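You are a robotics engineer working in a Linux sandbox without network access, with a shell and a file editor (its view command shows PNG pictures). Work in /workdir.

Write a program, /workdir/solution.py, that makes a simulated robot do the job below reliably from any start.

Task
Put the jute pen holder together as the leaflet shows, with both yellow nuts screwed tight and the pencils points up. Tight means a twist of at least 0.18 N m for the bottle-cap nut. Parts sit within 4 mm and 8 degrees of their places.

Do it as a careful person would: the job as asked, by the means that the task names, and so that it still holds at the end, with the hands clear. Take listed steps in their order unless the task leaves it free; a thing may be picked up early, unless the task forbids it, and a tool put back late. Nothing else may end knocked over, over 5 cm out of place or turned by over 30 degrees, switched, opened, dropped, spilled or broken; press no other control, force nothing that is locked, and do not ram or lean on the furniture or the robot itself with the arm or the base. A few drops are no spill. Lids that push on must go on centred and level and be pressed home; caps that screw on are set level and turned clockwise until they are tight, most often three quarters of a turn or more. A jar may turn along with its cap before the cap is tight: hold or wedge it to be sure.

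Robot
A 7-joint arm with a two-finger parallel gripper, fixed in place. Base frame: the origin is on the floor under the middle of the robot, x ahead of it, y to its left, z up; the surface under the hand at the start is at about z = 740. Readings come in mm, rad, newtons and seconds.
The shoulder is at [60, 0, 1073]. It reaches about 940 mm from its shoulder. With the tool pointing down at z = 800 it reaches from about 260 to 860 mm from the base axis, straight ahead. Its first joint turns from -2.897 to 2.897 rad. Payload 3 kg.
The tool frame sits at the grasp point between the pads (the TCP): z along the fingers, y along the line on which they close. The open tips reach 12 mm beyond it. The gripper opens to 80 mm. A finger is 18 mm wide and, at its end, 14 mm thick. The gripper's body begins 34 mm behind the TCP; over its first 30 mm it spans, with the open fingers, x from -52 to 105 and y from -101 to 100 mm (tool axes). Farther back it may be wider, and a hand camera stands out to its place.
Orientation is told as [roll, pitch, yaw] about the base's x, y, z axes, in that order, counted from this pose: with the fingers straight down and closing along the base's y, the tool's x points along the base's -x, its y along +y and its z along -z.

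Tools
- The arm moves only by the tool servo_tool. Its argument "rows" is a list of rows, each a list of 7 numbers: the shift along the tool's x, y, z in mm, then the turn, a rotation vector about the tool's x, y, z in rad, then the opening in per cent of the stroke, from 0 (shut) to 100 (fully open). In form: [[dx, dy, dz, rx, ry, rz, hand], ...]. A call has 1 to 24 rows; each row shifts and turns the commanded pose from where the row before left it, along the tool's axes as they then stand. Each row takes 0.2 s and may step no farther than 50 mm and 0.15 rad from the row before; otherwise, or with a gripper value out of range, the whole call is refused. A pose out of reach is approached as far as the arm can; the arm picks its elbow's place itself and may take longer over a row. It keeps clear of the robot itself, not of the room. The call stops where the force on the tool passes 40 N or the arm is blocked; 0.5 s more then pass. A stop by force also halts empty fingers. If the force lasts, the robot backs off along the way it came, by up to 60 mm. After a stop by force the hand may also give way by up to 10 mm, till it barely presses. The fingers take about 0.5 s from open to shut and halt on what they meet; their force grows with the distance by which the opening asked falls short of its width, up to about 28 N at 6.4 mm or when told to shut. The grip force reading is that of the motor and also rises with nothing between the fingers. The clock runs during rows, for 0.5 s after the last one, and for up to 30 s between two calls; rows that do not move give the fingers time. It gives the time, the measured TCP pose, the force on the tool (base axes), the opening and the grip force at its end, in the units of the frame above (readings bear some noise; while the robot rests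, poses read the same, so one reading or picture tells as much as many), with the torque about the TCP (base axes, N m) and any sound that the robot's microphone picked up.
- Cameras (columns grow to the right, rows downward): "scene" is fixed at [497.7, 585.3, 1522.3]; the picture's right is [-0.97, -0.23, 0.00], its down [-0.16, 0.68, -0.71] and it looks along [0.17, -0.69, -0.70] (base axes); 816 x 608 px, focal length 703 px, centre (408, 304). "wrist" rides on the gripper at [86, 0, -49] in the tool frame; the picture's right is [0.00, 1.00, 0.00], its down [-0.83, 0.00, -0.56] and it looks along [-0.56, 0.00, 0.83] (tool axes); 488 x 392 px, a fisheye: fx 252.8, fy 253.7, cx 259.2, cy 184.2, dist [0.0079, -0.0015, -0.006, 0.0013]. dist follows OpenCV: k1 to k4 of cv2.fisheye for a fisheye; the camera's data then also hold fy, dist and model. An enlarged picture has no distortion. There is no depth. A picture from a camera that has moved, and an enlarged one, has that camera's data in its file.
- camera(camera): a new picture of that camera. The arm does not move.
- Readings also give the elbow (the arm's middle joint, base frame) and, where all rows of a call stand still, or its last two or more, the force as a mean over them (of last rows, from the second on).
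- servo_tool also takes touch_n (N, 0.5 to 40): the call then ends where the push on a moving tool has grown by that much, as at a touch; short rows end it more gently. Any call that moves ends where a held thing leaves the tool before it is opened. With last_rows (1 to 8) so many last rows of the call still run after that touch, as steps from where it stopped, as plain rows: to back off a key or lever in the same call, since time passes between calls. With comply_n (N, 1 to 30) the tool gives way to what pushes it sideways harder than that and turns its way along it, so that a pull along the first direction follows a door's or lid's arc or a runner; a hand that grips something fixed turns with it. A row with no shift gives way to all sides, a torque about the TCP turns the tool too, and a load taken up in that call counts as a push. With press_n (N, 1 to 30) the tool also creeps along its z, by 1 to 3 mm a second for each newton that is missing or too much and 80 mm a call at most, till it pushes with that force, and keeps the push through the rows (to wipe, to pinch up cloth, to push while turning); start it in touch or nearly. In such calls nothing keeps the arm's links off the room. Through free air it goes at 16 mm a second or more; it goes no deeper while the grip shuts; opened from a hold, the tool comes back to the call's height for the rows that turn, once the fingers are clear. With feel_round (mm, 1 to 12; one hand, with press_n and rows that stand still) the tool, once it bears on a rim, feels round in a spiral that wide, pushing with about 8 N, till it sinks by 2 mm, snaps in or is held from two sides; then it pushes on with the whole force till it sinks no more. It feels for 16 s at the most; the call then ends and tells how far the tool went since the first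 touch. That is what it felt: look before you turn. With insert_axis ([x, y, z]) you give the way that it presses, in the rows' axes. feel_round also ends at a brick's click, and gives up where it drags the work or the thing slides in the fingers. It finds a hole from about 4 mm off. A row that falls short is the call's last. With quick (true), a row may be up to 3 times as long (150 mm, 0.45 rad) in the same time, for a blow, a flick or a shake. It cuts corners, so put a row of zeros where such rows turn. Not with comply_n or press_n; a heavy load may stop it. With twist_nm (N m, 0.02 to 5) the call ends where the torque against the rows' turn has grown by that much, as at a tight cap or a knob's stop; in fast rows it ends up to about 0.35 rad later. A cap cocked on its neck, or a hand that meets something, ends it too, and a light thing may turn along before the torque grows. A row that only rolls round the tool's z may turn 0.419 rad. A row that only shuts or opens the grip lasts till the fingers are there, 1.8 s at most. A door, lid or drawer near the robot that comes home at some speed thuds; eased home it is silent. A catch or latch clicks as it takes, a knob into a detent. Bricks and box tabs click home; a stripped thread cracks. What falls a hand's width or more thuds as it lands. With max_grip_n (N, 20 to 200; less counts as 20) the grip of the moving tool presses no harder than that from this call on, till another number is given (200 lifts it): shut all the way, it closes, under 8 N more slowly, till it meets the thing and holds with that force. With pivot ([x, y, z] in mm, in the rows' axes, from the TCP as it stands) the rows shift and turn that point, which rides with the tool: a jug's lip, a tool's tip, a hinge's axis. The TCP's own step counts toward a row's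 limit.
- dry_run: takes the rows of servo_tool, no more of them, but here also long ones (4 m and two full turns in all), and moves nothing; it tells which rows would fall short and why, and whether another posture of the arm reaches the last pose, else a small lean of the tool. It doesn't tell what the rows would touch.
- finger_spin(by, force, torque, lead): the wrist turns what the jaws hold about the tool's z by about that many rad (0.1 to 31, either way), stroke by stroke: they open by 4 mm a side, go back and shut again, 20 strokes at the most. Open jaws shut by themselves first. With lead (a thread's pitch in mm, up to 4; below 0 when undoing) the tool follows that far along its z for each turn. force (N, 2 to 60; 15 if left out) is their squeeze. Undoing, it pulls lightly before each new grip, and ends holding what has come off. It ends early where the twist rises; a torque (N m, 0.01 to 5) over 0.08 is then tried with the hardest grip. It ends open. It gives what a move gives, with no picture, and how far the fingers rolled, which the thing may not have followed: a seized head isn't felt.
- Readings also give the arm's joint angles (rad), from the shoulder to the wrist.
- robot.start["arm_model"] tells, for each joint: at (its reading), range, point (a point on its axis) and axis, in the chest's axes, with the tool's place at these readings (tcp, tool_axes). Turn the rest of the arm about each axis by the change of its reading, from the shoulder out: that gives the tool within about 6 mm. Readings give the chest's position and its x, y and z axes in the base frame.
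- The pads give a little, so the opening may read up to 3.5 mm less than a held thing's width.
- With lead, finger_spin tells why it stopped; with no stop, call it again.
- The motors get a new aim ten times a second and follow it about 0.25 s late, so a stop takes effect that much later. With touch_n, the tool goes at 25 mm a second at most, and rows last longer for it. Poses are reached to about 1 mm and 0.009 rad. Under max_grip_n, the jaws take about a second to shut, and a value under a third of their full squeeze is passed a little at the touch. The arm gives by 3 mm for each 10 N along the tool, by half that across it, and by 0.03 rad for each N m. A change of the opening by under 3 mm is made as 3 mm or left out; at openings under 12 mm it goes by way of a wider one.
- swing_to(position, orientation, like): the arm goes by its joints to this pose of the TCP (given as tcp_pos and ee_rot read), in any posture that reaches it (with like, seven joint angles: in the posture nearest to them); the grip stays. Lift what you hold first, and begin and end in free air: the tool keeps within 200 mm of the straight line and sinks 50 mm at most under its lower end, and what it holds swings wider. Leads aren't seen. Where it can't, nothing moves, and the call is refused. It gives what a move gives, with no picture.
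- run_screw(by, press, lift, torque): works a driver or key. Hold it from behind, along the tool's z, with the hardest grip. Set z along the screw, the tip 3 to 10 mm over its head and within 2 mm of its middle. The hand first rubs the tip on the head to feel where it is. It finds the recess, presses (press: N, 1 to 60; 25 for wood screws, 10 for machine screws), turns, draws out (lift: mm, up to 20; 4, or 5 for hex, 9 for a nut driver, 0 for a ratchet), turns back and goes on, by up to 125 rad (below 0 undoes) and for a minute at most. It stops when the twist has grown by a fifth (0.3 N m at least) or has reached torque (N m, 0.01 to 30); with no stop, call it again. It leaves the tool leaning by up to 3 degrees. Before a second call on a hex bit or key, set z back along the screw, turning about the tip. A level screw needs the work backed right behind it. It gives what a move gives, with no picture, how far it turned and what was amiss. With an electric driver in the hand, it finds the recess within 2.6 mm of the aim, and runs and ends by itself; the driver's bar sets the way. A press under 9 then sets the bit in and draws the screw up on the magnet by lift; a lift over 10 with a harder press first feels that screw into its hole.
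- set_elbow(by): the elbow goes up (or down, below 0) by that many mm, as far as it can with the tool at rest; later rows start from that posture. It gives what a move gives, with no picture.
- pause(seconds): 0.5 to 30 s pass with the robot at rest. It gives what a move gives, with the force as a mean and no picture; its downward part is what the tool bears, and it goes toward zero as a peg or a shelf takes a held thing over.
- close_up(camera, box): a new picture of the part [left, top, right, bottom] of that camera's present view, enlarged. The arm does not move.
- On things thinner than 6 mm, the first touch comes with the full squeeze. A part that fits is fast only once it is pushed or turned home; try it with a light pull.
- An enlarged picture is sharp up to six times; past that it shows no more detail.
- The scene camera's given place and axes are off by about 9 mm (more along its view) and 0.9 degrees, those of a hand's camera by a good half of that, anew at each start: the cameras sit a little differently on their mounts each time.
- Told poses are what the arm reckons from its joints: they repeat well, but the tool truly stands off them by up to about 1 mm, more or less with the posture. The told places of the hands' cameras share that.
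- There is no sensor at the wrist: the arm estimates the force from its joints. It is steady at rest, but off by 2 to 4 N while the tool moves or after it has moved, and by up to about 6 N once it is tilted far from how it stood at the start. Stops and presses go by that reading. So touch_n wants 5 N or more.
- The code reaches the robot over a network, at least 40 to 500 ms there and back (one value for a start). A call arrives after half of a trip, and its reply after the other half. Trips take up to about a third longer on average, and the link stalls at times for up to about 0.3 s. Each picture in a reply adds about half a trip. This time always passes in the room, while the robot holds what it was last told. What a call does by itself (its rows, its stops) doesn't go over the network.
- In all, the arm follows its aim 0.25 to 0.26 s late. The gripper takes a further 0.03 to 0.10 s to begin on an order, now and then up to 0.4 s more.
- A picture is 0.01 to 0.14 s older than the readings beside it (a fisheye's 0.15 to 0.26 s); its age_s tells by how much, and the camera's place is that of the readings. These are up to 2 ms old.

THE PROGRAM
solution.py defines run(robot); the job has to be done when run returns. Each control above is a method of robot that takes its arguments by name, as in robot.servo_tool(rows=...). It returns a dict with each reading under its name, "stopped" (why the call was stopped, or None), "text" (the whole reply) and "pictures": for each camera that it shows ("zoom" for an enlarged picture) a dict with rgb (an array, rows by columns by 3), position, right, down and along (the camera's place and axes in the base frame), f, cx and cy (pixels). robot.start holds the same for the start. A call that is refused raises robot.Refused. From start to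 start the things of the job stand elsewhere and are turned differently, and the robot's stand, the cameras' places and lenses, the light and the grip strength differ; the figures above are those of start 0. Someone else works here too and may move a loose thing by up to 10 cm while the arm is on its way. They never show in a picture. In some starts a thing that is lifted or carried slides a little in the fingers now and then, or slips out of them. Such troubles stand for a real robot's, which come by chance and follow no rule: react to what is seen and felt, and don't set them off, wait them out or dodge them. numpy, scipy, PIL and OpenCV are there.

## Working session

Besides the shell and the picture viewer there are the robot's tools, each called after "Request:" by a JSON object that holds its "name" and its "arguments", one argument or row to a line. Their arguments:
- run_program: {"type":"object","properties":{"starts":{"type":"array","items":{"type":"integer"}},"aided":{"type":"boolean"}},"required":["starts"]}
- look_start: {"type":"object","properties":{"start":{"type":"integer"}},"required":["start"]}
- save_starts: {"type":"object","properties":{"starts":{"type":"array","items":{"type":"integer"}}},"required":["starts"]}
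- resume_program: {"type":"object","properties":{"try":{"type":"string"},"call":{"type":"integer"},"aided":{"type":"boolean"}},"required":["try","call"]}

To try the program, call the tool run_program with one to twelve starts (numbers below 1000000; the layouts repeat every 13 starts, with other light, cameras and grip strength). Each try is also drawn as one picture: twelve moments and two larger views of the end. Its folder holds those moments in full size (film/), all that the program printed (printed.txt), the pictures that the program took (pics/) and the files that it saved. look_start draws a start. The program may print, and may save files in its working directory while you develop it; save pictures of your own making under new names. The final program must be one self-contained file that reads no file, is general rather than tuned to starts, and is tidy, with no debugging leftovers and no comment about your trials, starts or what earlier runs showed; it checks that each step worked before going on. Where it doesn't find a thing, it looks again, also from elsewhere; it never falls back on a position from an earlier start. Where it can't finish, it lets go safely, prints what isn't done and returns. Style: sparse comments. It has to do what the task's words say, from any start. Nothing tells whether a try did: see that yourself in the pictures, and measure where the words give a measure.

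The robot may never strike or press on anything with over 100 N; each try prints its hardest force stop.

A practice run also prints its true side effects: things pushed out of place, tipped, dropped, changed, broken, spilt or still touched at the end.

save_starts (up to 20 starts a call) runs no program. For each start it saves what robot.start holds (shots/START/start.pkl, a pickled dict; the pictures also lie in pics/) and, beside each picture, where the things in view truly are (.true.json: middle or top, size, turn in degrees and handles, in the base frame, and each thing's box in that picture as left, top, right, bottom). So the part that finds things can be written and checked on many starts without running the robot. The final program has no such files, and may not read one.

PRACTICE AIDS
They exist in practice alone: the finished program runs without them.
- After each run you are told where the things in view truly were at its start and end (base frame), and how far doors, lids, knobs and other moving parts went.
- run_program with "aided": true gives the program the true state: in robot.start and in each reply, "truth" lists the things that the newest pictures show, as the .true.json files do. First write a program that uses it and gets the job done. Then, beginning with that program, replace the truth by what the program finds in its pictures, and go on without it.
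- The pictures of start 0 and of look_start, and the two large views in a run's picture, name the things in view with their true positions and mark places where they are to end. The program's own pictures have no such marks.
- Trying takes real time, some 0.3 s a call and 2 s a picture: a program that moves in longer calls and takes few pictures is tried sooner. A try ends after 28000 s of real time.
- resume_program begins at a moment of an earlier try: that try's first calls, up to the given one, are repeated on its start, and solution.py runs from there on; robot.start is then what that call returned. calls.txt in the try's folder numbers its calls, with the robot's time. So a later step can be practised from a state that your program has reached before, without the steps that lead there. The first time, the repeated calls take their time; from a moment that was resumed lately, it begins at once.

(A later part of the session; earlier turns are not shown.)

```bash
cd /workdir && cat src/f_arm.py src/g_chart.py src/g_world.py src/i_move.py
```

```text
# ---------------------------------------------------------------- arm and cameras

class Arm:
    def __init__(self, robot):
        self.robot, self.reading = robot, robot.start
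        self.kin = Kinematics(robot.start)
        self.aim = self.pose
        self.opening = 80.0

    @property
    def pose(self):
        return reading_pose(self.reading)

    @property
    def joints(self):
        return np.array(self.reading["joint angles"])

    @property
    def width(self):
        return self.reading["grip_width"]

    @property
    def gripping(self):
        return self.reading["grasp_force"] > 1.5 and self.width > max(self.opening + 0.8, 1.2)

    def rows(self, poses, step, turn):
        rows, last = [], self.aim
        for pose in poses:
            spin = rotvec(last.R.T @ pose.R)
            n = int(np.ceil(max(np.linalg.norm(pose.p - last.p) / step, np.linalg.norm(spin) / turn, 1e-9)))
            for i in range(n):
                shift = (pose.p - last.p) / n @ last.R @ rot(spin * i / n)
                rows.append([*map(float, shift), *map(float, spin / n), self.opening / 0.8])
            last = pose
        return rows

    def send(self, rows, **guard):
        for i in range(0, len(rows), 24):
            self.reading = self.robot.servo_tool(rows=rows[i:i + 24], **guard)
            if self.reading["stopped"]:
                return False
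        return True

    def still(self, count):
        return [[0, 0, 0, 0, 0, 0, self.opening / 0.8]] * count

    def move(self, *poses, step=40, turn=0.14, rest=2, free=True, **guard):
        """Straight through the poses. A free move ends in the air, where the reading shows the aim."""
        done = self.send(self.rows(poses, step, turn) + self.still(rest), **guard)
        self.aim = self.pose if free or not done else poses[-1]
        return done

    def grip(self, opening, rows=4):
        self.opening = float(np.clip(opening, 0, 80))
        self.send(self.still(rows))

    def swing(self, pose, joints):
        angles = Rotation.from_matrix(pose.R @ DOWN).as_euler("xyz")
        try:
            self.reading = self.robot.swing_to(position=pose.p.tolist(), orientation=angles.tolist(),
                                               like=[float(q) for q in joints])
        except self.robot.Refused:
            return False
        self.send(self.still(1))
        self.aim = self.pose
        return True


class Eyes:
    """Takes pictures and corrects them for the wrist camera's mounting and colour cast."""

    def __init__(self, arm):
        self.arm, self.robot = arm, arm.robot
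        self.lens = View(self.robot.start["pictures"]["wrist"])
        self.mount, self.pictures = arm.pose.inv() * self.lens.told, 1
        self.correction = np.zeros(6)
        self.gains = np.ones(3, np.float32)

    def camera(self, tool):
        return (tool * self.mount).nudged(self.correction)

    def correct(self, view):
        view.camera = view.told.nudged(self.correction)
        if view.dist is not None:
            view.clear = view.uncovered([view.hand])
        return view

    def wrist(self, picture):
        view = View(picture)
        view.rgb *= self.gains
        self.pictures += 1
        off = (self.arm.pose * self.mount).inv() * view.told
        self.mount = self.mount.nudged(np.r_[off.p, rotvec(off.R)] / self.pictures)
        view.tool, view.width = view.told * self.mount.inv(), self.arm.width
        view.hand = Thing("hand", HAND + fingers(view.width), view.tool)
        return self.correct(view)

    def wide(self):
        return self.wrist(self.robot.camera(camera="wrist")["pictures"]["wrist"])

    def zoom(self, points, margin):
        """A close-up of these points and of margin (mm) round them."""
        camera = self.camera(self.arm.pose)
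        around = np.vstack([camera.R.T[:2], -camera.R.T[:2]]) * margin
        uv = self.lens.project((np.reshape(points, (-1, 1, 3)) + around).reshape(-1, 3), camera)
        size = self.lens.rgb.shape[1::-1]
        low, high = np.clip(uv.min(0), 0, size), np.clip(uv.max(0), 0, size)
        if (high - low).min() < 12:
            return self.wide()
        reply = self.robot.close_up(camera="wrist", box=[float(v) for v in (*low, *high)])
        return self.wrist(reply["pictures"]["zoom"])

    def looking_at(self, point, axes, distance):
        """The tool's pose that shows the point from that far, clear of the fingers."""
        camera = self.camera(Pose(R=axes))
        return Pose(point - distance * camera.R @ rot(EX * 8 * DEG) @ EZ - camera.p, axes)


# ---------------------------------------------------------------- searching the table

CELL = 2.5
MARKS = ("teal", "green", "red", "yellow", "orange", "blue", "brass", "block", "marble", "copper", "hole", "beech")


def stencil(thing):
    """For each of a thing's paints: its height and where it shows from above."""
    reach = max(np.abs(thing.pose(s.edges(EZ, 10)[0])[:, :2]).max() for s in thing.solids) * 1.15 + 14
    axis = np.arange(-int(reach / CELL), int(reach / CELL) + 1) * CELL
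    x, y = np.meshgrid(axis, axis)
    eye = EZ * 2e4
    rays = unit(np.column_stack([x.ravel(), y.ravel(), 0 * x.ravel()]) - eye)
    paints = cast([thing], eye, rays)[1]
    filled = [Solid(s.round, s.pose, s.half, "") for s in thing.solids]
    heights = eye[2] + rays[:, 2] * cast([Thing("", filled, thing.pose)], eye, rays)[0]
    return [(paint, round(np.median(heights[paints == paint])), (paints == paint).reshape(x.shape))
            for paint in MARKS if (paints == paint).sum() > 3]


class Chart:
    """Wide views laid on level planes, to look for things by their paints."""

    def __init__(self, views, table, centre, reach):
        self.views, self.table = views, table
        axis = np.arange(-reach, reach, CELL)
        self.x, self.y = np.meshgrid(centre[0] + axis, centre[1] + axis)
        self.masks = [view.clear.astype(np.float32) for view in views]
        self.places = {}

    def explain(self, thing):
        """Leaves out the pixels that show this thing."""
        for view, mask in zip(self.views, self.masks):
            mask *= view.uncovered([thing], 0)

    def samples(self, paint, height):
        if height not in self.places:
            points = np.stack([self.x, self.y, np.full(self.x.shape, self.table + height)], -1)
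            self.places[height] = [view.project(points).astype(np.float32) for view in self.views]
        for view, mask, uv in zip(self.views, self.masks, self.places[height]):
            if paint in ("hole", "beech"):
                light = np.log(view.rgb.sum(-1) + 20)
                light -= cv2.GaussianBlur(light, (0, 0), 5 if paint == "hole" else 14)
                like = soft((-0.25 - light) / 0.1) if paint == "hole" else soft((light - 0.1) / 0.08)
                like = like * (likeness(view.rgb, paint) if paint == "beech" else 1)
            else:
                like = likeness(view.rgb, paint)
            yield view.sample(uv, like.astype(np.float32)), view.sample(uv, mask) * view.inside(uv)

    def layer(self, paint, height):
        likes, seen = map(np.array, zip(*self.samples(paint, height)))
        count = seen.sum(0)
        return (likes * seen).sum(0) / (count + 0.3), count / (count + 0.3)

    def find(self, thing, yaws, count):
        """The likeliest poses, with scores, of a thing that rests on the table as given."""
        layers = [(*self.layer(paint, height), mask) for paint, height, mask in stencil(thing)]
        best, turn = np.full(self.x.shape, -1.0), np.zeros(self.x.shape)
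        for yaw in yaws:
            score = 0
            for like, seen, mask in layers:
                spin = cv2.getRotationMatrix2D((len(mask) // 2,) * 2, -yaw / DEG, 1)
                inner = cv2.warpAffine(mask.astype(np.float32), spin, mask.shape)
                away = ndimage.distance_transform_edt(inner < 0.5) * CELL
                outer = ((away > 4) & (away < 11)).astype(np.float32)
                shown = np.maximum(cv2.filter2D(seen, -1, inner / inner.sum()), 0.6)
                score = score + cv2.filter2D(like, -1, inner / inner.sum() - outer / outer.sum()) / shown
            better = score > best
            best[better], turn[better] = score[better], yaw
        found = []
        for _ in range(count):
            at = np.unravel_index(best.argmax(), best.shape)
            found.append((best[at] / len(layers), flat(self.x[at], self.y[at], self.table, turn[at]) * thing.pose))
            best[np.hypot(self.x - self.x[at], self.y - self.y[at]) < 26] = -1
        return found


# ---------------------------------------------------------------- what stands where

class Skyline:
    """How high things stand at and near each place."""

    def __init__(self, points, table):
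        heights = np.full((400, 400), float(table))
        np.maximum.at(heights, self.cells(points), points[:, 2])
        self.heights = ndimage.maximum_filter(heights, 7)

    @staticmethod
    def cells(points):
        return tuple(np.clip(points[:, :2] // 6 + 200, 0, 399).astype(int).T)

    def room(self, points):
        return (points[:, 2] - self.heights[self.cells(points)]).min()


class World:
    def __init__(self, table):
        self.table = table
        self.base = None
        self.loose, self.fitted, self.fixed, self.walls = [], [], [], []
        self.clutter = self.bare = np.zeros((0, 2))

    def things(self, *without):
        everything = [self.base, *self.fitted, *self.loose, *self.fixed]
        return [thing for thing in everything if thing and not any(thing is other for other in without)]

    def around(self, point, *without):
        return [thing for thing in self.things(*without) if thing.distance(point) < 130]

    def move_base(self, pose):
        shift = pose * self.base.pose.inv()
        for thing in (self.base, *self.fitted):
            thing.pose = shift * thing.pose

    def obstacles(self, point, *without, reach=300):
        """Points of what surely stands near a point, and of how low and how high unknown things may stand."""
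        layers = [np.column_stack([self.clutter, np.full(len(self.clutter), self.table + h)]) for h in (24, 53)]
        known = np.vstack([np.zeros((0, 3)), *(thing.points() for thing in self.things(*without) + self.walls)])
        return [p[np.linalg.norm(p[:, :2] - point[:2], axis=1) < reach] for p in (known, *layers)]

    def skyline(self):
        return Skyline(np.vstack(self.obstacles(np.zeros(3), reach=np.inf)), self.table)

    def arm_room(self, joints):
        """How far wrist and forearm keep from the walls and the leaflet."""
        points = np.linspace(joints[3], joints[5], 5)
        big = self.walls + [thing for thing in self.fixed if thing.kind == "leaflet"]
        return min([100] + [thing.distance(points).min() - 70 for thing in big])

    def hidden(self, eye, points, *without):
        """The share of these points that other things hide."""
        away = np.reshape(points, (-1, 3)) - eye
        return np.mean(cast(self.things(*without), eye, unit(away))[0] < np.linalg.norm(away, axis=1) - 3)

    def free_spot(self, near, shoulder, *without):
        """A bare place on the table that is easy to reach."""
        taken = np.vstack(self.obstacles(near, *without, reach=np.inf))[:, :2]
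        room = cKDTree(taken).query(self.bare)[0]
        radius = np.linalg.norm(self.bare - shoulder[:2], axis=1)
        cost = np.linalg.norm(self.bare - near[:2], axis=1) + 5 * np.maximum(np.abs(radius - 550) - 120, 0)
        return np.r_[self.bare[(cost + 20 * np.maximum(95 - room, 0)).argmin()], self.table]


# ---------------------------------------------------------------- getting about

class Mover:
    """Takes the hand, and what it holds, from place to place without touching anything."""

    def __init__(self, arm, eyes, world):
        self.arm, self.kin, self.eyes, self.world = arm, arm.kin, eyes, world
        self.held = None

    def outline(self):
        """Points on the hand and its load, in the tool's frame."""
        points = [HAND_POINTS, *(solid.edges(EZ, 25)[0] for solid in fingers(self.arm.width))]
        return np.vstack(points + ([self.held.points()[::7]] if self.held else []))

    def check_grip(self):
        if self.held and not self.arm.gripping:
            raise Setback(f"the {self.held.kind} slipped out")

    def attempt(self, *poses, **options):
        done = self.arm.move(*poses, **options)
        self.check_grip()
        return done

    def go(self, *poses, **options):
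        if not self.attempt(*poses, **options):
            raise Setback("the way was blocked")

    def raised(self, pose, joints, level, points):
        """The pose lifted till its lowest point is at that level, and drawn in if the reach asks for it."""
        high = pose.up(max(0, self.world.table + level - pose(points)[:, 2].min()))
        if high.p[2] > pose.p[2]:
            high = high.moved(unit(self.kin.shoulder - high.p) * (1, 1, 0) * max(0, 3 - self.kin.slack(high)))
        return high, self.kin.solve(high, joints)

    def sweep(self, a, b):
        return [self.kin.forward(q) for q in np.linspace(a, b, int(np.abs(b - a).max() / 0.05) + 2)]

    def route(self, goal, joints, sky, points):
        """Poses and postures to swing through, as low as is safe."""
        tops = [thing.points()[:, 2].max() - self.world.table for thing in self.world.loose]
        for detour in (False, True):
            for level in range(int(max([50] + tops)) + 20, 340, 20):
                stops = [self.raised(self.arm.pose, self.arm.joints, level, points),
                         self.raised(goal, joints, level, points)]
                if detour:
                    inward = stops[1][0].moved(unit(self.kin.shoulder - goal.p) * (200, 200, 0))
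                    stops.insert(1, (inward, self.kin.posture(inward)))
                if all(q is not None for _, q in stops) and all(
                        sky.room(pose(points)) > 12 and self.world.arm_room(arm) > -10
                        for (_, a), (_, b) in zip(stops, stops[1:]) for pose, arm, _ in self.sweep(a, b)):
                    return stops
        raise Setback("no free way was found")

    def travel(self, goal, joints=None, opening=None):
        arm = self.arm
        joints = self.kin.posture(goal) if joints is None else self.kin.solve(goal, joints)
        if joints is None:
            raise Setback("a place is out of reach")
        sky, points, start = self.world.skyline(), self.outline(), arm.pose
        turn = rotvec(start.R.T @ goal.R)
        line = [Pose(start.p + (goal.p - start.p) * t, start.R @ rot(turn * t)) for t in np.linspace(0, 1, 12)]
        rooms = [sky.room(pose(points)) for pose in line]
        slight = np.linalg.norm((goal.p - start.p)[:2]) < 8 and np.linalg.norm(turn) < 0.05
        if np.abs(joints - arm.joints).max() > 0.5 or (min(rooms) < 12 and not slight):
            (first, _), *stops = self.route(goal, joints, sky, points)
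            if first.p[2] > start.p[2] + 2:
                self.go(first, step=30, rest=0)
            for pose, q in stops:
                if not arm.swing(pose, q):
                    self.go(*(p for p, _, _ in self.sweep(arm.joints, q)[2:-1:2]), pose)
                self.check_grip()
        arm.opening = opening or arm.opening
        self.go(goal, step=25)

    def vantage(self, points, distance, turn=0, tilt=-10, *without):
        """Goes where the camera sees the points well, as nearly as may be from the given side."""
        points = np.reshape(points, (-1, 3))
        centre, sky, outline = points.mean(0), self.world.skyline(), self.outline()
        options = []
        for t, lean, far in itertools.product((0, 35, -35, 70, -70, 115, -115, 160), (-20, 0, 18), (0, 60, 130)):
            axes = tool_axes(self.kin.azimuth(centre) + t * DEG, lean * DEG)
            pose = self.eyes.looking_at(centre, axes, distance + far)
            if self.kin.slack(pose) > 10 and sky.room(pose(outline)) > 25:
                hidden = self.world.hidden(pose(EYE), points[::len(points) // 30 + 1], *without)
                options.append((abs(wrap((t - turn) * DEG)) + abs(lean - tilt) / 40 + far / 80 + 4 * hidden, pose))
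        for _, pose in sorted(options, key=lambda option: option[0]):
            joints = self.kin.posture(pose)
            if joints is not None and self.world.arm_room(self.kin.forward(joints)[1]) > 10:
                return self.travel(pose, joints)
        raise Setback("a place cannot be looked at")
```

```bash
cd /workdir && cat src/h_plan.py src/j_scout.py
```

```text
# ---------------------------------------------------------------- choosing grasps

PAD = 3.0
EYE = np.array([86.0, 0.0, -49.0])
ROUND = np.arange(0, 360, 10) * DEG
TWOFOLD = np.array([0, np.pi])
TILTS = (0, 10, 18, 25, 32, 40, 47, 54, -10, -20, -30, -38, -46, -54)
HAND_POINTS = np.vstack([solid.edges(EZ, 25)[0] for solid in HAND])


class Grasp:
    """The tool's pose in a part's frame, with the pads' middle at a point of it."""

    def __init__(self, point, width, tilt, yaw=0, roll=0, cost=0.0):
        axes = tool_axes(yaw * DEG, tilt * DEG, roll * DEG)
        self.pose = Pose(np.array(point, float) - axes[:, 2] * PAD, axes)
        self.width, self.cost = width, cost + 0.4 * (tilt / 20) ** 2 + 0.1 * abs(roll)


def over(floor, tilt):
    """The lowest height of the pads' middle that keeps the tips off a floor."""
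    return floor + 10.6 * np.cos(tilt * DEG) + 8.5 * abs(np.sin(tilt * DEG))


def round_grasps(width, heights):
    """Across a round part: by its middle, or a little short of it where the hand leans far."""
    return [Grasp((-np.sign(t) * short, 0, max(h, over(0, t))), width, t, cost=c + 0.6 * short)
            for t in TILTS for h, c in heights for short in ((0, 5) if abs(t) > 28 else (0,))]


def grasps(kind):
    """The ways to hold a part, the turns about its axis that leave it the same, and how it may be rocked."""
    if kind.endswith("can"):
        top = TALL if kind == "tall can" else SHORT
        return round_grasps(50, [(top - 17, 0), (top - 8, 2), (top / 2, 2)]), ROUND, (0, 6, -6)
    if kind == "reel":
        return round_grasps(26, [(20, 0), (26, 2), (32, 5)]), ROUND, (0, 8, -8, 16, -16)
    if kind == "nut":
        return round_grasps(30, [(0, 0), (17, 4)]), ROUND, (0, 7, -7, 14, -14)
    if kind.endswith("bangle"):
        return round_grasps(60, [(0, 0)]), ROUND, (0,)
    if kind == "yoke":
        return [Grasp((x, 0, max(z, over(floor, t))), width, t, yaw=180, roll=r, cost=x / 30 + c)
                for x, width in ((44, 68), (52, 68), (79, 32)) for z, floor, c in ((4, -8, 0), (8, -2, 1.5))
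                for t in (0, 8, 16, 25, 34) for r in (0, -5, 5, -10, 10) if width * np.tan(abs(r) * DEG) < 7
                ], TWOFOLD, (0,)
    if kind.endswith("divider"):
        holds = [(t, DIVIDER - depth, c) for t in TILTS for depth, c in ((5, 0), (1, 1.5))]
        faces = [Grasp((x, 0, h), 4, t, cost=c + 0.5 + abs(x - 13 * np.sign(-t or 1)) / 13)
                 for x in (0, 13, -13) for t, h, c in holds]
        return faces + [Grasp((0, 0, h), 50, t, yaw=90 + skew, cost=c + abs(skew) / 5)
                        for skew in (0, 11, -11) for t, h, c in holds], TWOFOLD, (0,)
    return [Grasp((np.sign(t) * high, 0, z), 7, t, cost=c + abs(z - 72) / 10 + abs(t - 54) / 40 - 0.4 * (t / 20) ** 2)
            for z in (62, 72, 82) for high, c in ((1.5, 0), (4, 1)) for t in (46, 54, 62, 70, -68, -78)
            ], np.arange(0, 360, 6) * DEG, (0,)


def clearance(solids, tool, points):
    local = tool.inv()(points)
    near = local[(np.abs(local - (20, 0, -80)) < (115, 130, 125)).all(1)]
    return min([25.0] + [solid.distance(near).min() for solid in solids if len(near)])


def way_out(tool):
    """Upwards, in the plane between the pads."""
    return unit(EZ - tool.R[:, 1] * tool.R[2, 1])


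class Stance:
    """A pose of the tool on a part, how wide the fingers may open there, and what speaks against it."""

    def __init__(self, pose, spin, cost):
        self.pose, self.spin, self.cost = pose, spin, cost
        self.opening = self.room = self.joints = None
        self.lift = self.stroke = 0


class Site:
    """Where a part is to be taken or left."""

    def __init__(self, kin, world, thing, pose, gaps, hover):
        self.kin, self.world, self.thing, self.pose = kin, world, thing, pose
        self.gaps, self.hover = gaps, hover
        self.hard, self.low, self.tall = world.obstacles(pose.p, thing)

    def stances(self, grasp, spins, rocks=(0,), lift=0):
        """Stances within reach, the handiest first."""
        found = []
        for spin, rock in itertools.product(spins, rocks):
            tool = self.pose.up(lift) * Pose(R=rot(EZ * spin)) * grasp.pose
            if tool.R[2, 2] > -0.15 or abs(tool.R[2, 1]) > 0.45:
                continue
            middle, axes = tool(EZ * PAD), rot(np.cross(tool.R[:, 1], EZ) * rock * DEG) @ tool.R
            tool = Pose(middle - axes[:, 2] * PAD, axes)
            slack = self.kin.slack(tool)
            if slack > 0:
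                heading = np.arctan2(-tool.R[0, 1], tool.R[1, 1])
                cost = 0.25 * abs(wrap(heading - self.kin.azimuth(tool.p))) + 0.25 * abs(rock)
                found.append(Stance(tool, spin, cost + 4 * np.exp(-slack / 15) + 4 * np.exp(-slack / 3)))
        return sorted(found, key=lambda stance: stance.cost)

    def admits(self, stance, width):
        """Checks a stance against the surroundings and the arm, and adds to its cost."""
        pose, table = stance.pose, self.world.table
        body = pose(HAND_POINTS)[:, 2].min() - table
        tips = pose([(x, y * (width / 2 + 19), 12) for x in (-7, 7) for y in SIDES])
        if body < 2 or tips[:, 2].min() < table + 0.3:
            return False
        body = min(body, clearance(HAND, pose, self.hard))
        if body < 0.5:
            return False
        options = []
        for gap in self.gaps:
            opening = min(width + 2 * gap, 80)
            room = min(clearance(fingers(opening), pose.moved(way_out(pose) * h), self.hard) for h in (0, 9))
            options.append((0.3 * max(0, 3.5 - room) ** 2 + 0.3 * (self.gaps[0] - gap), opening, room))
            if room > 3.5:
                break
        cost, stance.opening, room = min(options)
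        stance.room = min(room, body)
        q = stance.joints = self.kin.posture(pose) if room > 0 else None
        high = None if q is None else self.kin.solve(pose.up(self.hover), q)
        if high is None or self.world.arm_room(self.kin.forward(q)[1]) < 0:
            return False
        cost += 0.06 * max(0, 9 - body) ** 2 + 3 * (clearance(HAND, pose, self.tall) < 3)
        cost += 6 * (clearance(HAND + fingers(stance.opening), pose, self.low) < 3)
        cost += 2 * self.world.hidden(pose.up(self.hover)(EYE), pose(EZ * PAD), self.thing)
        stance.cost += cost + max(self.kin.strain(q), self.kin.strain(high))
        return True

    def best(self, stances, width, limit):
        best = None
        for stance in stances:
            if stance.cost >= limit:
                break
            if self.admits(stance, width) and stance.cost < limit:
                best, limit = stance, stance.cost
        return best

    def stroke(self, stances, width):
        """The best clockwise run of stances, told by its first one."""
        usable = {round(s.spin / DEG / 10) % 36: s for s in stances
                  if self.admits(s, width) and s.room > 2.5 and s.cost < 6}
        best = None
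        for first, stance in usable.items():
            run = [stance]
            while len(run) < 15 and (first - len(run)) % 36 in usable:
                run.append(usable[(first - len(run)) % 36])
                if np.abs(run[-1].joints - run[-2].joints).max() > 0.6:
                    break
                cost = np.mean([s.cost for s in run]) + 25 / (len(run) - 1)
                if len(run) > 4 and (not best or cost < best[0]):
                    best = cost, stance, (len(run) - 1) * 10 * DEG
        if best:
            cost, stance, stance.stroke = best
            stance.cost = cost
            return stance


class Plan:
    def __init__(self, grasp, pick, put):
        self.grasp, self.pick, self.put = grasp, pick, put
        self.cost = grasp.cost + pick.cost + put.cost + 0.12 * put.lift


def plan_move(kin, world, thing, goal, host=None, drop=0, screw=False, any_turn=False):
    """The best grasp with its stances at the part and at its goal, or None."""
    family, spins, rocks = grasps(thing.kind)
    here = Site(kin, world, thing, thing.pose, (7, 5, 3), 50)
    there = Site(kin, world, thing, goal, (4, 3), 60)
    own = part(thing.kind, Pose()).points()
    best, limit = None, 40
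    for grasp in sorted(family, key=lambda g: g.cost):
        if grasp.cost >= limit:
            break
        if clearance(HAND, grasp.pose, own) < 2:
            continue
        pick = here.best(here.stances(grasp, spins, rocks), grasp.width, limit - grasp.cost)
        lift = next((h for h in range(0, drop + 1, 2) if not host or min(
            clearance(HAND, goal.up(h) * grasp.pose, host.points()) - 1.5,
            clearance(fingers(grasp.width), goal.up(h) * grasp.pose, host.points())) > 1), None)
        if not pick or lift is None:
            continue
        options = there.stances(grasp, ROUND if any_turn else spins, lift=lift)
        left = limit - grasp.cost - pick.cost - 0.12 * lift
        put = there.stroke(options, grasp.width) if screw else there.best(options, grasp.width, left)
        if put and put.cost < left:
            put.lift = lift
            best = Plan(grasp, pick, put)
            limit = best.cost
    return best


# ---------------------------------------------------------------- finding things

LYING = rot(EY * 90 * DEG)
KIT = {"yoke": 1, "base": 1, "tall can": 1, "short can": 1, "orange divider": 1, "blue divider": 1,
       "red pencil": 1, "yellow pencil": 1, "blue pencil": 1, "red bangle": 2, "green bangle": 2, "nut": 2, "reel": 2}
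# places to look down on, in the frame of the yoke on its cradle
OVERVIEWS = ((20, -300), (-220, -300), (-220, -40), (30, -60), (290, 0), (270, -280))


def rests(kind):
    """How a part may lie over the table's origin, with the turns to try: as laid out, then as fallen."""
    half, full, one = np.arange(0, 180, 6) * DEG, np.arange(0, 360, 8) * DEG, [0.0]
    if kind.endswith("pencil"):
        return [(Pose((-PENCIL / 2, 0, z), LYING), np.arange(0, 180, 4) * DEG) for z in (18, 3.5)]
    if kind.endswith("divider"):
        return [(Pose(EZ * 4), half[::2]), (Pose((0, DIVIDER / 2, 2), rot(EX * 90 * DEG)), full)]
    if kind.endswith("can"):
        return [(Pose(), one), (Pose((-(TALL if kind == "tall can" else SHORT) / 2, 0, 25), LYING), full)]
    return {"yoke": [(Pose(EZ * 16), half), (Pose(), half)], "base": [(Pose(), full)],
            "reel": [(Pose(), one), (Pose((-REEL / 2, 0, 13.5), LYING), half[::2])]}.get(kind, [(Pose(), one)])


def middle(thing):
    points = np.vstack([solid.cloud for solid in thing.solids if solid.paint])
    return thing.pose((points.min(0) + points.max(0)) / 2)


def pointed(thing, view):
    """How much lighter than its surroundings the place of a pencil's cone is."""
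    if not thing.kind.endswith("pencil"):
        return 0
    cone = thing.pose([(0, 0, z) for z in (118.5, 120.5, 122.5, 124.5)])
    side = unit(np.cross(thing.pose.R[:, 2], cone[0] - view.camera.p))
    left, centre, right = (view.sample(view.project(cone + side * k)[None]).mean() + 10 for k in (-7, 0, 7))
    return np.clip(np.log(2 * centre / (left + right)), -0.15, 0.15)


def match(thing, views, frame, sigma, others, trials=None, reaches=(2.5, 1.2, 0.8), step=1.5):
    """The thing shifted and turned about a frame to fit the views, and how much of its outline fits."""
    relative = frame.inv() * thing.pose
    sights = [Sight(view, thing, lambda x, view=view: (view.camera, frame.nudged(x) * relative),
                    [view.hand, *others], step) for view in views]
    x, share = fit(sights, sigma, trials, reaches)
    return thing.at(frame.nudged(x) * relative), share


class Scout:
    """Finds the parts and keeps the world up to date."""

    def __init__(self, arm, eyes, mover, world):
        self.arm, self.eyes, self.mover, self.world = arm, eyes, mover, world
        self.frame = None
        self.refuted = []

    def settle(self, thing, views, reach, *without, height=0.7, extra=()):
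        """Fits a resting thing within reach (mm) of where it is thought to be."""
        centre = middle(thing)
        turns = thing.pose.lean > 0.3 or thing.kind in ("base", "yoke") or thing.kind.endswith("divider")
        turn = reach / np.linalg.norm(thing.points() - centre, axis=1).max() * 0.7 if turns else 1e-4
        trials = grid(6, i0=(reach, reach / 8), i1=(reach, reach / 8), i5=(turn * turns, turn / 5))
        fine = views[0].dist is None
        return match(thing, views, Pose(centre), (reach, reach, height, 1e-3, 1e-3, turn),
                     [*self.world.around(centre, thing, *without), *extra], trials,
                     (2.5, 1.2, 0.8) if fine else (4, 3), 1.5 if fine and thing.kind != "base" else 3)

    def overview(self, spot):
        """A wide picture from well above the leaflet."""
        kin = self.arm.kin
        for tilt in (-20, -8, 4, 16):
            pose = self.eyes.looking_at(spot, tool_axes(kin.azimuth(spot), tilt * DEG), 400)
            pose = pose.up(max(0, self.world.table + 295 - pose.p[2]))
            if kin.slack(pose) > 15 and kin.posture(pose) is not None:
                self.mover.travel(pose, opening=80)
                return [self.eyes.wide()]
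        return []

    def first_sight(self):
        """Roughly where the yoke is, from the first pictures or else from a look round."""
        kin, table = self.arm.kin, self.world.table
        pictures = self.arm.robot.start["pictures"]
        scene = View(pictures["scene"])
        scene.clear = np.ones(scene.rgb.shape[:2], bool)
        views = [scene, self.eyes.wrist(pictures["wrist"])]
        heading = kin.azimuth(self.arm.pose.p)
        for turn in (0, 35, -35, 70, -70, 0):
            found = [Chart([view], table, kin.shoulder, 950).find(part("yoke", Pose(EZ * 16)), np.arange(18) * 10 * DEG, 1)[0]
                     for view in views]
            score, pose = max(found, key=lambda pair: pair[0], default=(0, None))
            if score > 0.25:
                return pose
            views = self.overview(flat(*kin.shoulder[:2], table, heading + turn * DEG)(EX * 480))
        raise Setback("the kit is not to be seen")

    def set_frame(self, yoke):
        frame = flat(*yoke.p[:2], self.world.table, yoke.yaw)
        self.frame = frame.turned(np.pi, frame.p) if frame.inv()(self.arm.kin.shoulder)[1] > 0 else frame

    def calibrate_on_fingers(self, views):
        eyes = self.eyes
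        eyes.correction, _ = fit([self.finger_sight(view) for view in views], [5, 5, 5, 0.003, 0.003, 0.003],
                                 grid(6, i0=(9, 0.75), i1=(9, 0.75), i2=(9, 1.5)), (1.5, 0.8))

    @staticmethod
    def finger_sight(view):
        return Sight(view, Thing("fingers", fingers(view.width, True), view.tool),
                     lambda x: (view.told.nudged(x[:6]), view.tool), step=1.0)

    def finger_views(self, opening):
        self.arm.grip(opening, 2)
        return [self.eyes.zoom(self.arm.pose((0, side * (opening / 2 + 7), 2)), 17) for side in SIDES]

    def calibrate_on_base(self, finger_views):
        """The camera's mounting and the table's height, from the base as seen from all sides."""
        world, base, views = self.world, self.world.base, []
        for turn, tilt in ((0, -20), (0, 18), (70, 0), (-70, 0), (160, 0)):
            self.mover.vantage(base.pose([(u, 0, 25) for u in (-100, 0, 100)]), 245, turn, tilt, base)
            views += [self.eyes.zoom(base.pose((u, 0, 25)), 80) for u in (-65, 65)]
        sights = [Sight(view, base, lambda x, view=view: (view.told.nudged(x[:6]), base.pose.nudged(x[6:])),
                        [view.hand, *world.around(base.pose.p, base)], 3) for view in views]
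        sigma = [5, 5, 5, 0.012, 0.012, 0.012, 10, 10, 10, 1e-3, 1e-3, 0.05]
        x, _ = fit(sights, sigma, None, (8, 5, 2.5), np.r_[self.eyes.correction, np.zeros(6)])
        x, share = fit(sights + [self.finger_sight(view) for view in finger_views], sigma, None, (1.5, 1, 0.8), x)
        if share < 0.5:
            raise Setback("the base does not look the same from all sides")
        self.eyes.correction = x[:6]
        world.table += x[8]

    def chart(self, views, centre, reach, *without):
        chart = Chart(views, self.world.table, centre, reach)
        for thing in self.world.things(*without):
            if thing.solids[0].paint:
                chart.explain(thing)
        return chart

    def candidates(self, chart, kind, ways, near, count):
        """Where things of a kind may be, with their merits, the likeliest first."""
        found = []
        spent = [p for k, p in self.refuted if k == kind] + [middle(t) for t in self.world.loose if t.kind == kind]
        for rest, yaws in ways:
            for score, pose in chart.find(part(kind, rest), yaws, count):
                if score > 0.15:
                    thing, share = self.settle(part(kind, pose), chart.views, 12, height=0.01)
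                    centre = middle(thing)
                    if all(np.linalg.norm(centre - p) > 20 for p in spent):
                        found.append((score + share - np.linalg.norm(centre - near) / 1500, thing))
        return sorted(found, key=lambda pair: -pair[0])

    def take_stock(self, views, kinds):
        """Fills the world with the likeliest things of these kinds."""
        world = self.world
        world.base, world.loose, world.fixed = None, [], []
        chart = self.chart(views, self.frame((0, -120, 0)), 560)
        for kind in kinds:
            for _ in range(KIT[kind]):
                found = self.candidates(chart, kind, rests(kind)[:1], self.frame.p, 3)
                if found and found[0][0] > 0.3:
                    thing = found[0][1]
                    chart.explain(thing)
                    if kind == "base":
                        world.base = thing
                    else:
                        world.loose.append(thing)
                    if kind == "yoke":
                        self.set_frame(thing.pose)
                        world.fixed = [part("cradle", self.frame), self.find_leaflet(views)]
                        chart.explain(world.fixed[-1])
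        if not world.base or not world.fixed:
            raise Setback("the base or the yoke is not to be seen")
        self.map_table(chart)

    def find_leaflet(self, views):
        guess = self.frame * Pose((0, 100, 0))
        return match(part("leaflet", guess), views, guess, (80, 80, 0.01, 1e-3, 1e-3, 0.3), [],
                     grid(6, i0=(72, 6), i1=(45, 3), i5=(0.24, 0.015)), (8, 4, 3), 5)[0]

    def map_table(self, chart):
        """The wall at the table's far side, the bare wood, and whatever else lies there."""
        world, frame = self.world, self.frame
        wood, seen = chart.layer("wood", 0)
        places = np.stack([chart.x, chart.y, np.full(wood.shape, world.table)], -1)
        u, v, _ = np.moveaxis(frame.inv()(places), -1, 0)
        side = -np.sign(frame.inv()(self.arm.kin.shoulder)[0])

        def edge(outward, band):
            for reach in range(300, 560, 4):
                strip = band & (np.abs(outward - reach - 12) < 12) & (seen > 0.5)
                if strip.sum() > 50 and wood[strip].mean() < 0.15:
                    return reach
            return 560

        far, front = edge(side * u, np.abs(v + 170) < 170), edge(-v, np.abs(u) < 250)
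        world.walls = [Thing("wall", [box((side * (far + 20), side * (far + 22)), (-600, 500), (0, 600))], frame)]
        top = (side * u < far - 10) & (-v < front - 10) & (v < 220) & (seen > 0.5)
        odd = ndimage.binary_opening(top & ((wood < 0.25) | (chart.layer("beech", 24)[0] > 0.4)), iterations=2)
        odd = places[odd][::3]
        world.clutter = odd[np.min([thing.distance(odd) for thing in world.things()], 0) > 16, :2]
        world.bare = places[ndimage.binary_erosion(top, iterations=20) & (wood > 0.5)][::17, :2]

    def examine_racks(self):
        """A closer look at the pencils and the dividers, which also tells where their racks are."""
        world = self.world
        for name, rack, turn in (("pencil", "pencil rack", 0), ("divider", "divider rack", -35)):
            things = [thing for thing in world.loose if thing.kind.endswith(name)]
            if things:
                points = np.vstack([thing.points()[::40] for thing in things])
                self.mover.vantage(points, 230, turn, 0, *things)
                view = self.eyes.zoom(points, 25)
                for thing in things:
                    thing.pose = self.recognise(thing, view, 12)[0].pose
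                centre = np.mean([thing.pose(EZ * 64.5 * (name == "pencil")) for thing in things], 0)
                world.fixed.append(part(rack, flat(*centre[:2], world.table, self.frame.yaw)))

    def recognise(self, thing, view, reach):
        """Fits a loose thing in a close-up; a long one may lie either way round."""
        poses = [thing.pose]
        if thing.pose.lean > 0.3:
            poses = [thing.pose.turned(turn, middle(thing)).moved(thing.pose.R[:, 2] * shift)
                     for turn in TWOFOLD for shift in (0, -14, 14)]
        return max((self.settle(thing.at(pose), [view], reach, thing) for pose in poses),
                   key=lambda pair: pair[1] + pointed(pair[0], view))

    def survey(self):
        world, eyes = self.world, self.eyes
        self.set_frame(self.first_sight())
        views = [view for u, v in OVERVIEWS for view in self.overview(self.frame((u, v, 0)))]
        gains = white_balance(views)
        eyes.gains = eyes.gains * gains
        for view in views:
            view.rgb *= gains
        finger_views = self.finger_views(80) + self.finger_views(30)
        self.calibrate_on_fingers(finger_views)
        self.take_stock([eyes.correct(view) for view in views], list(KIT)[:4])
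        self.calibrate_on_base(finger_views)
        self.take_stock([eyes.correct(view) for view in views], KIT)
        self.examine_racks()
```

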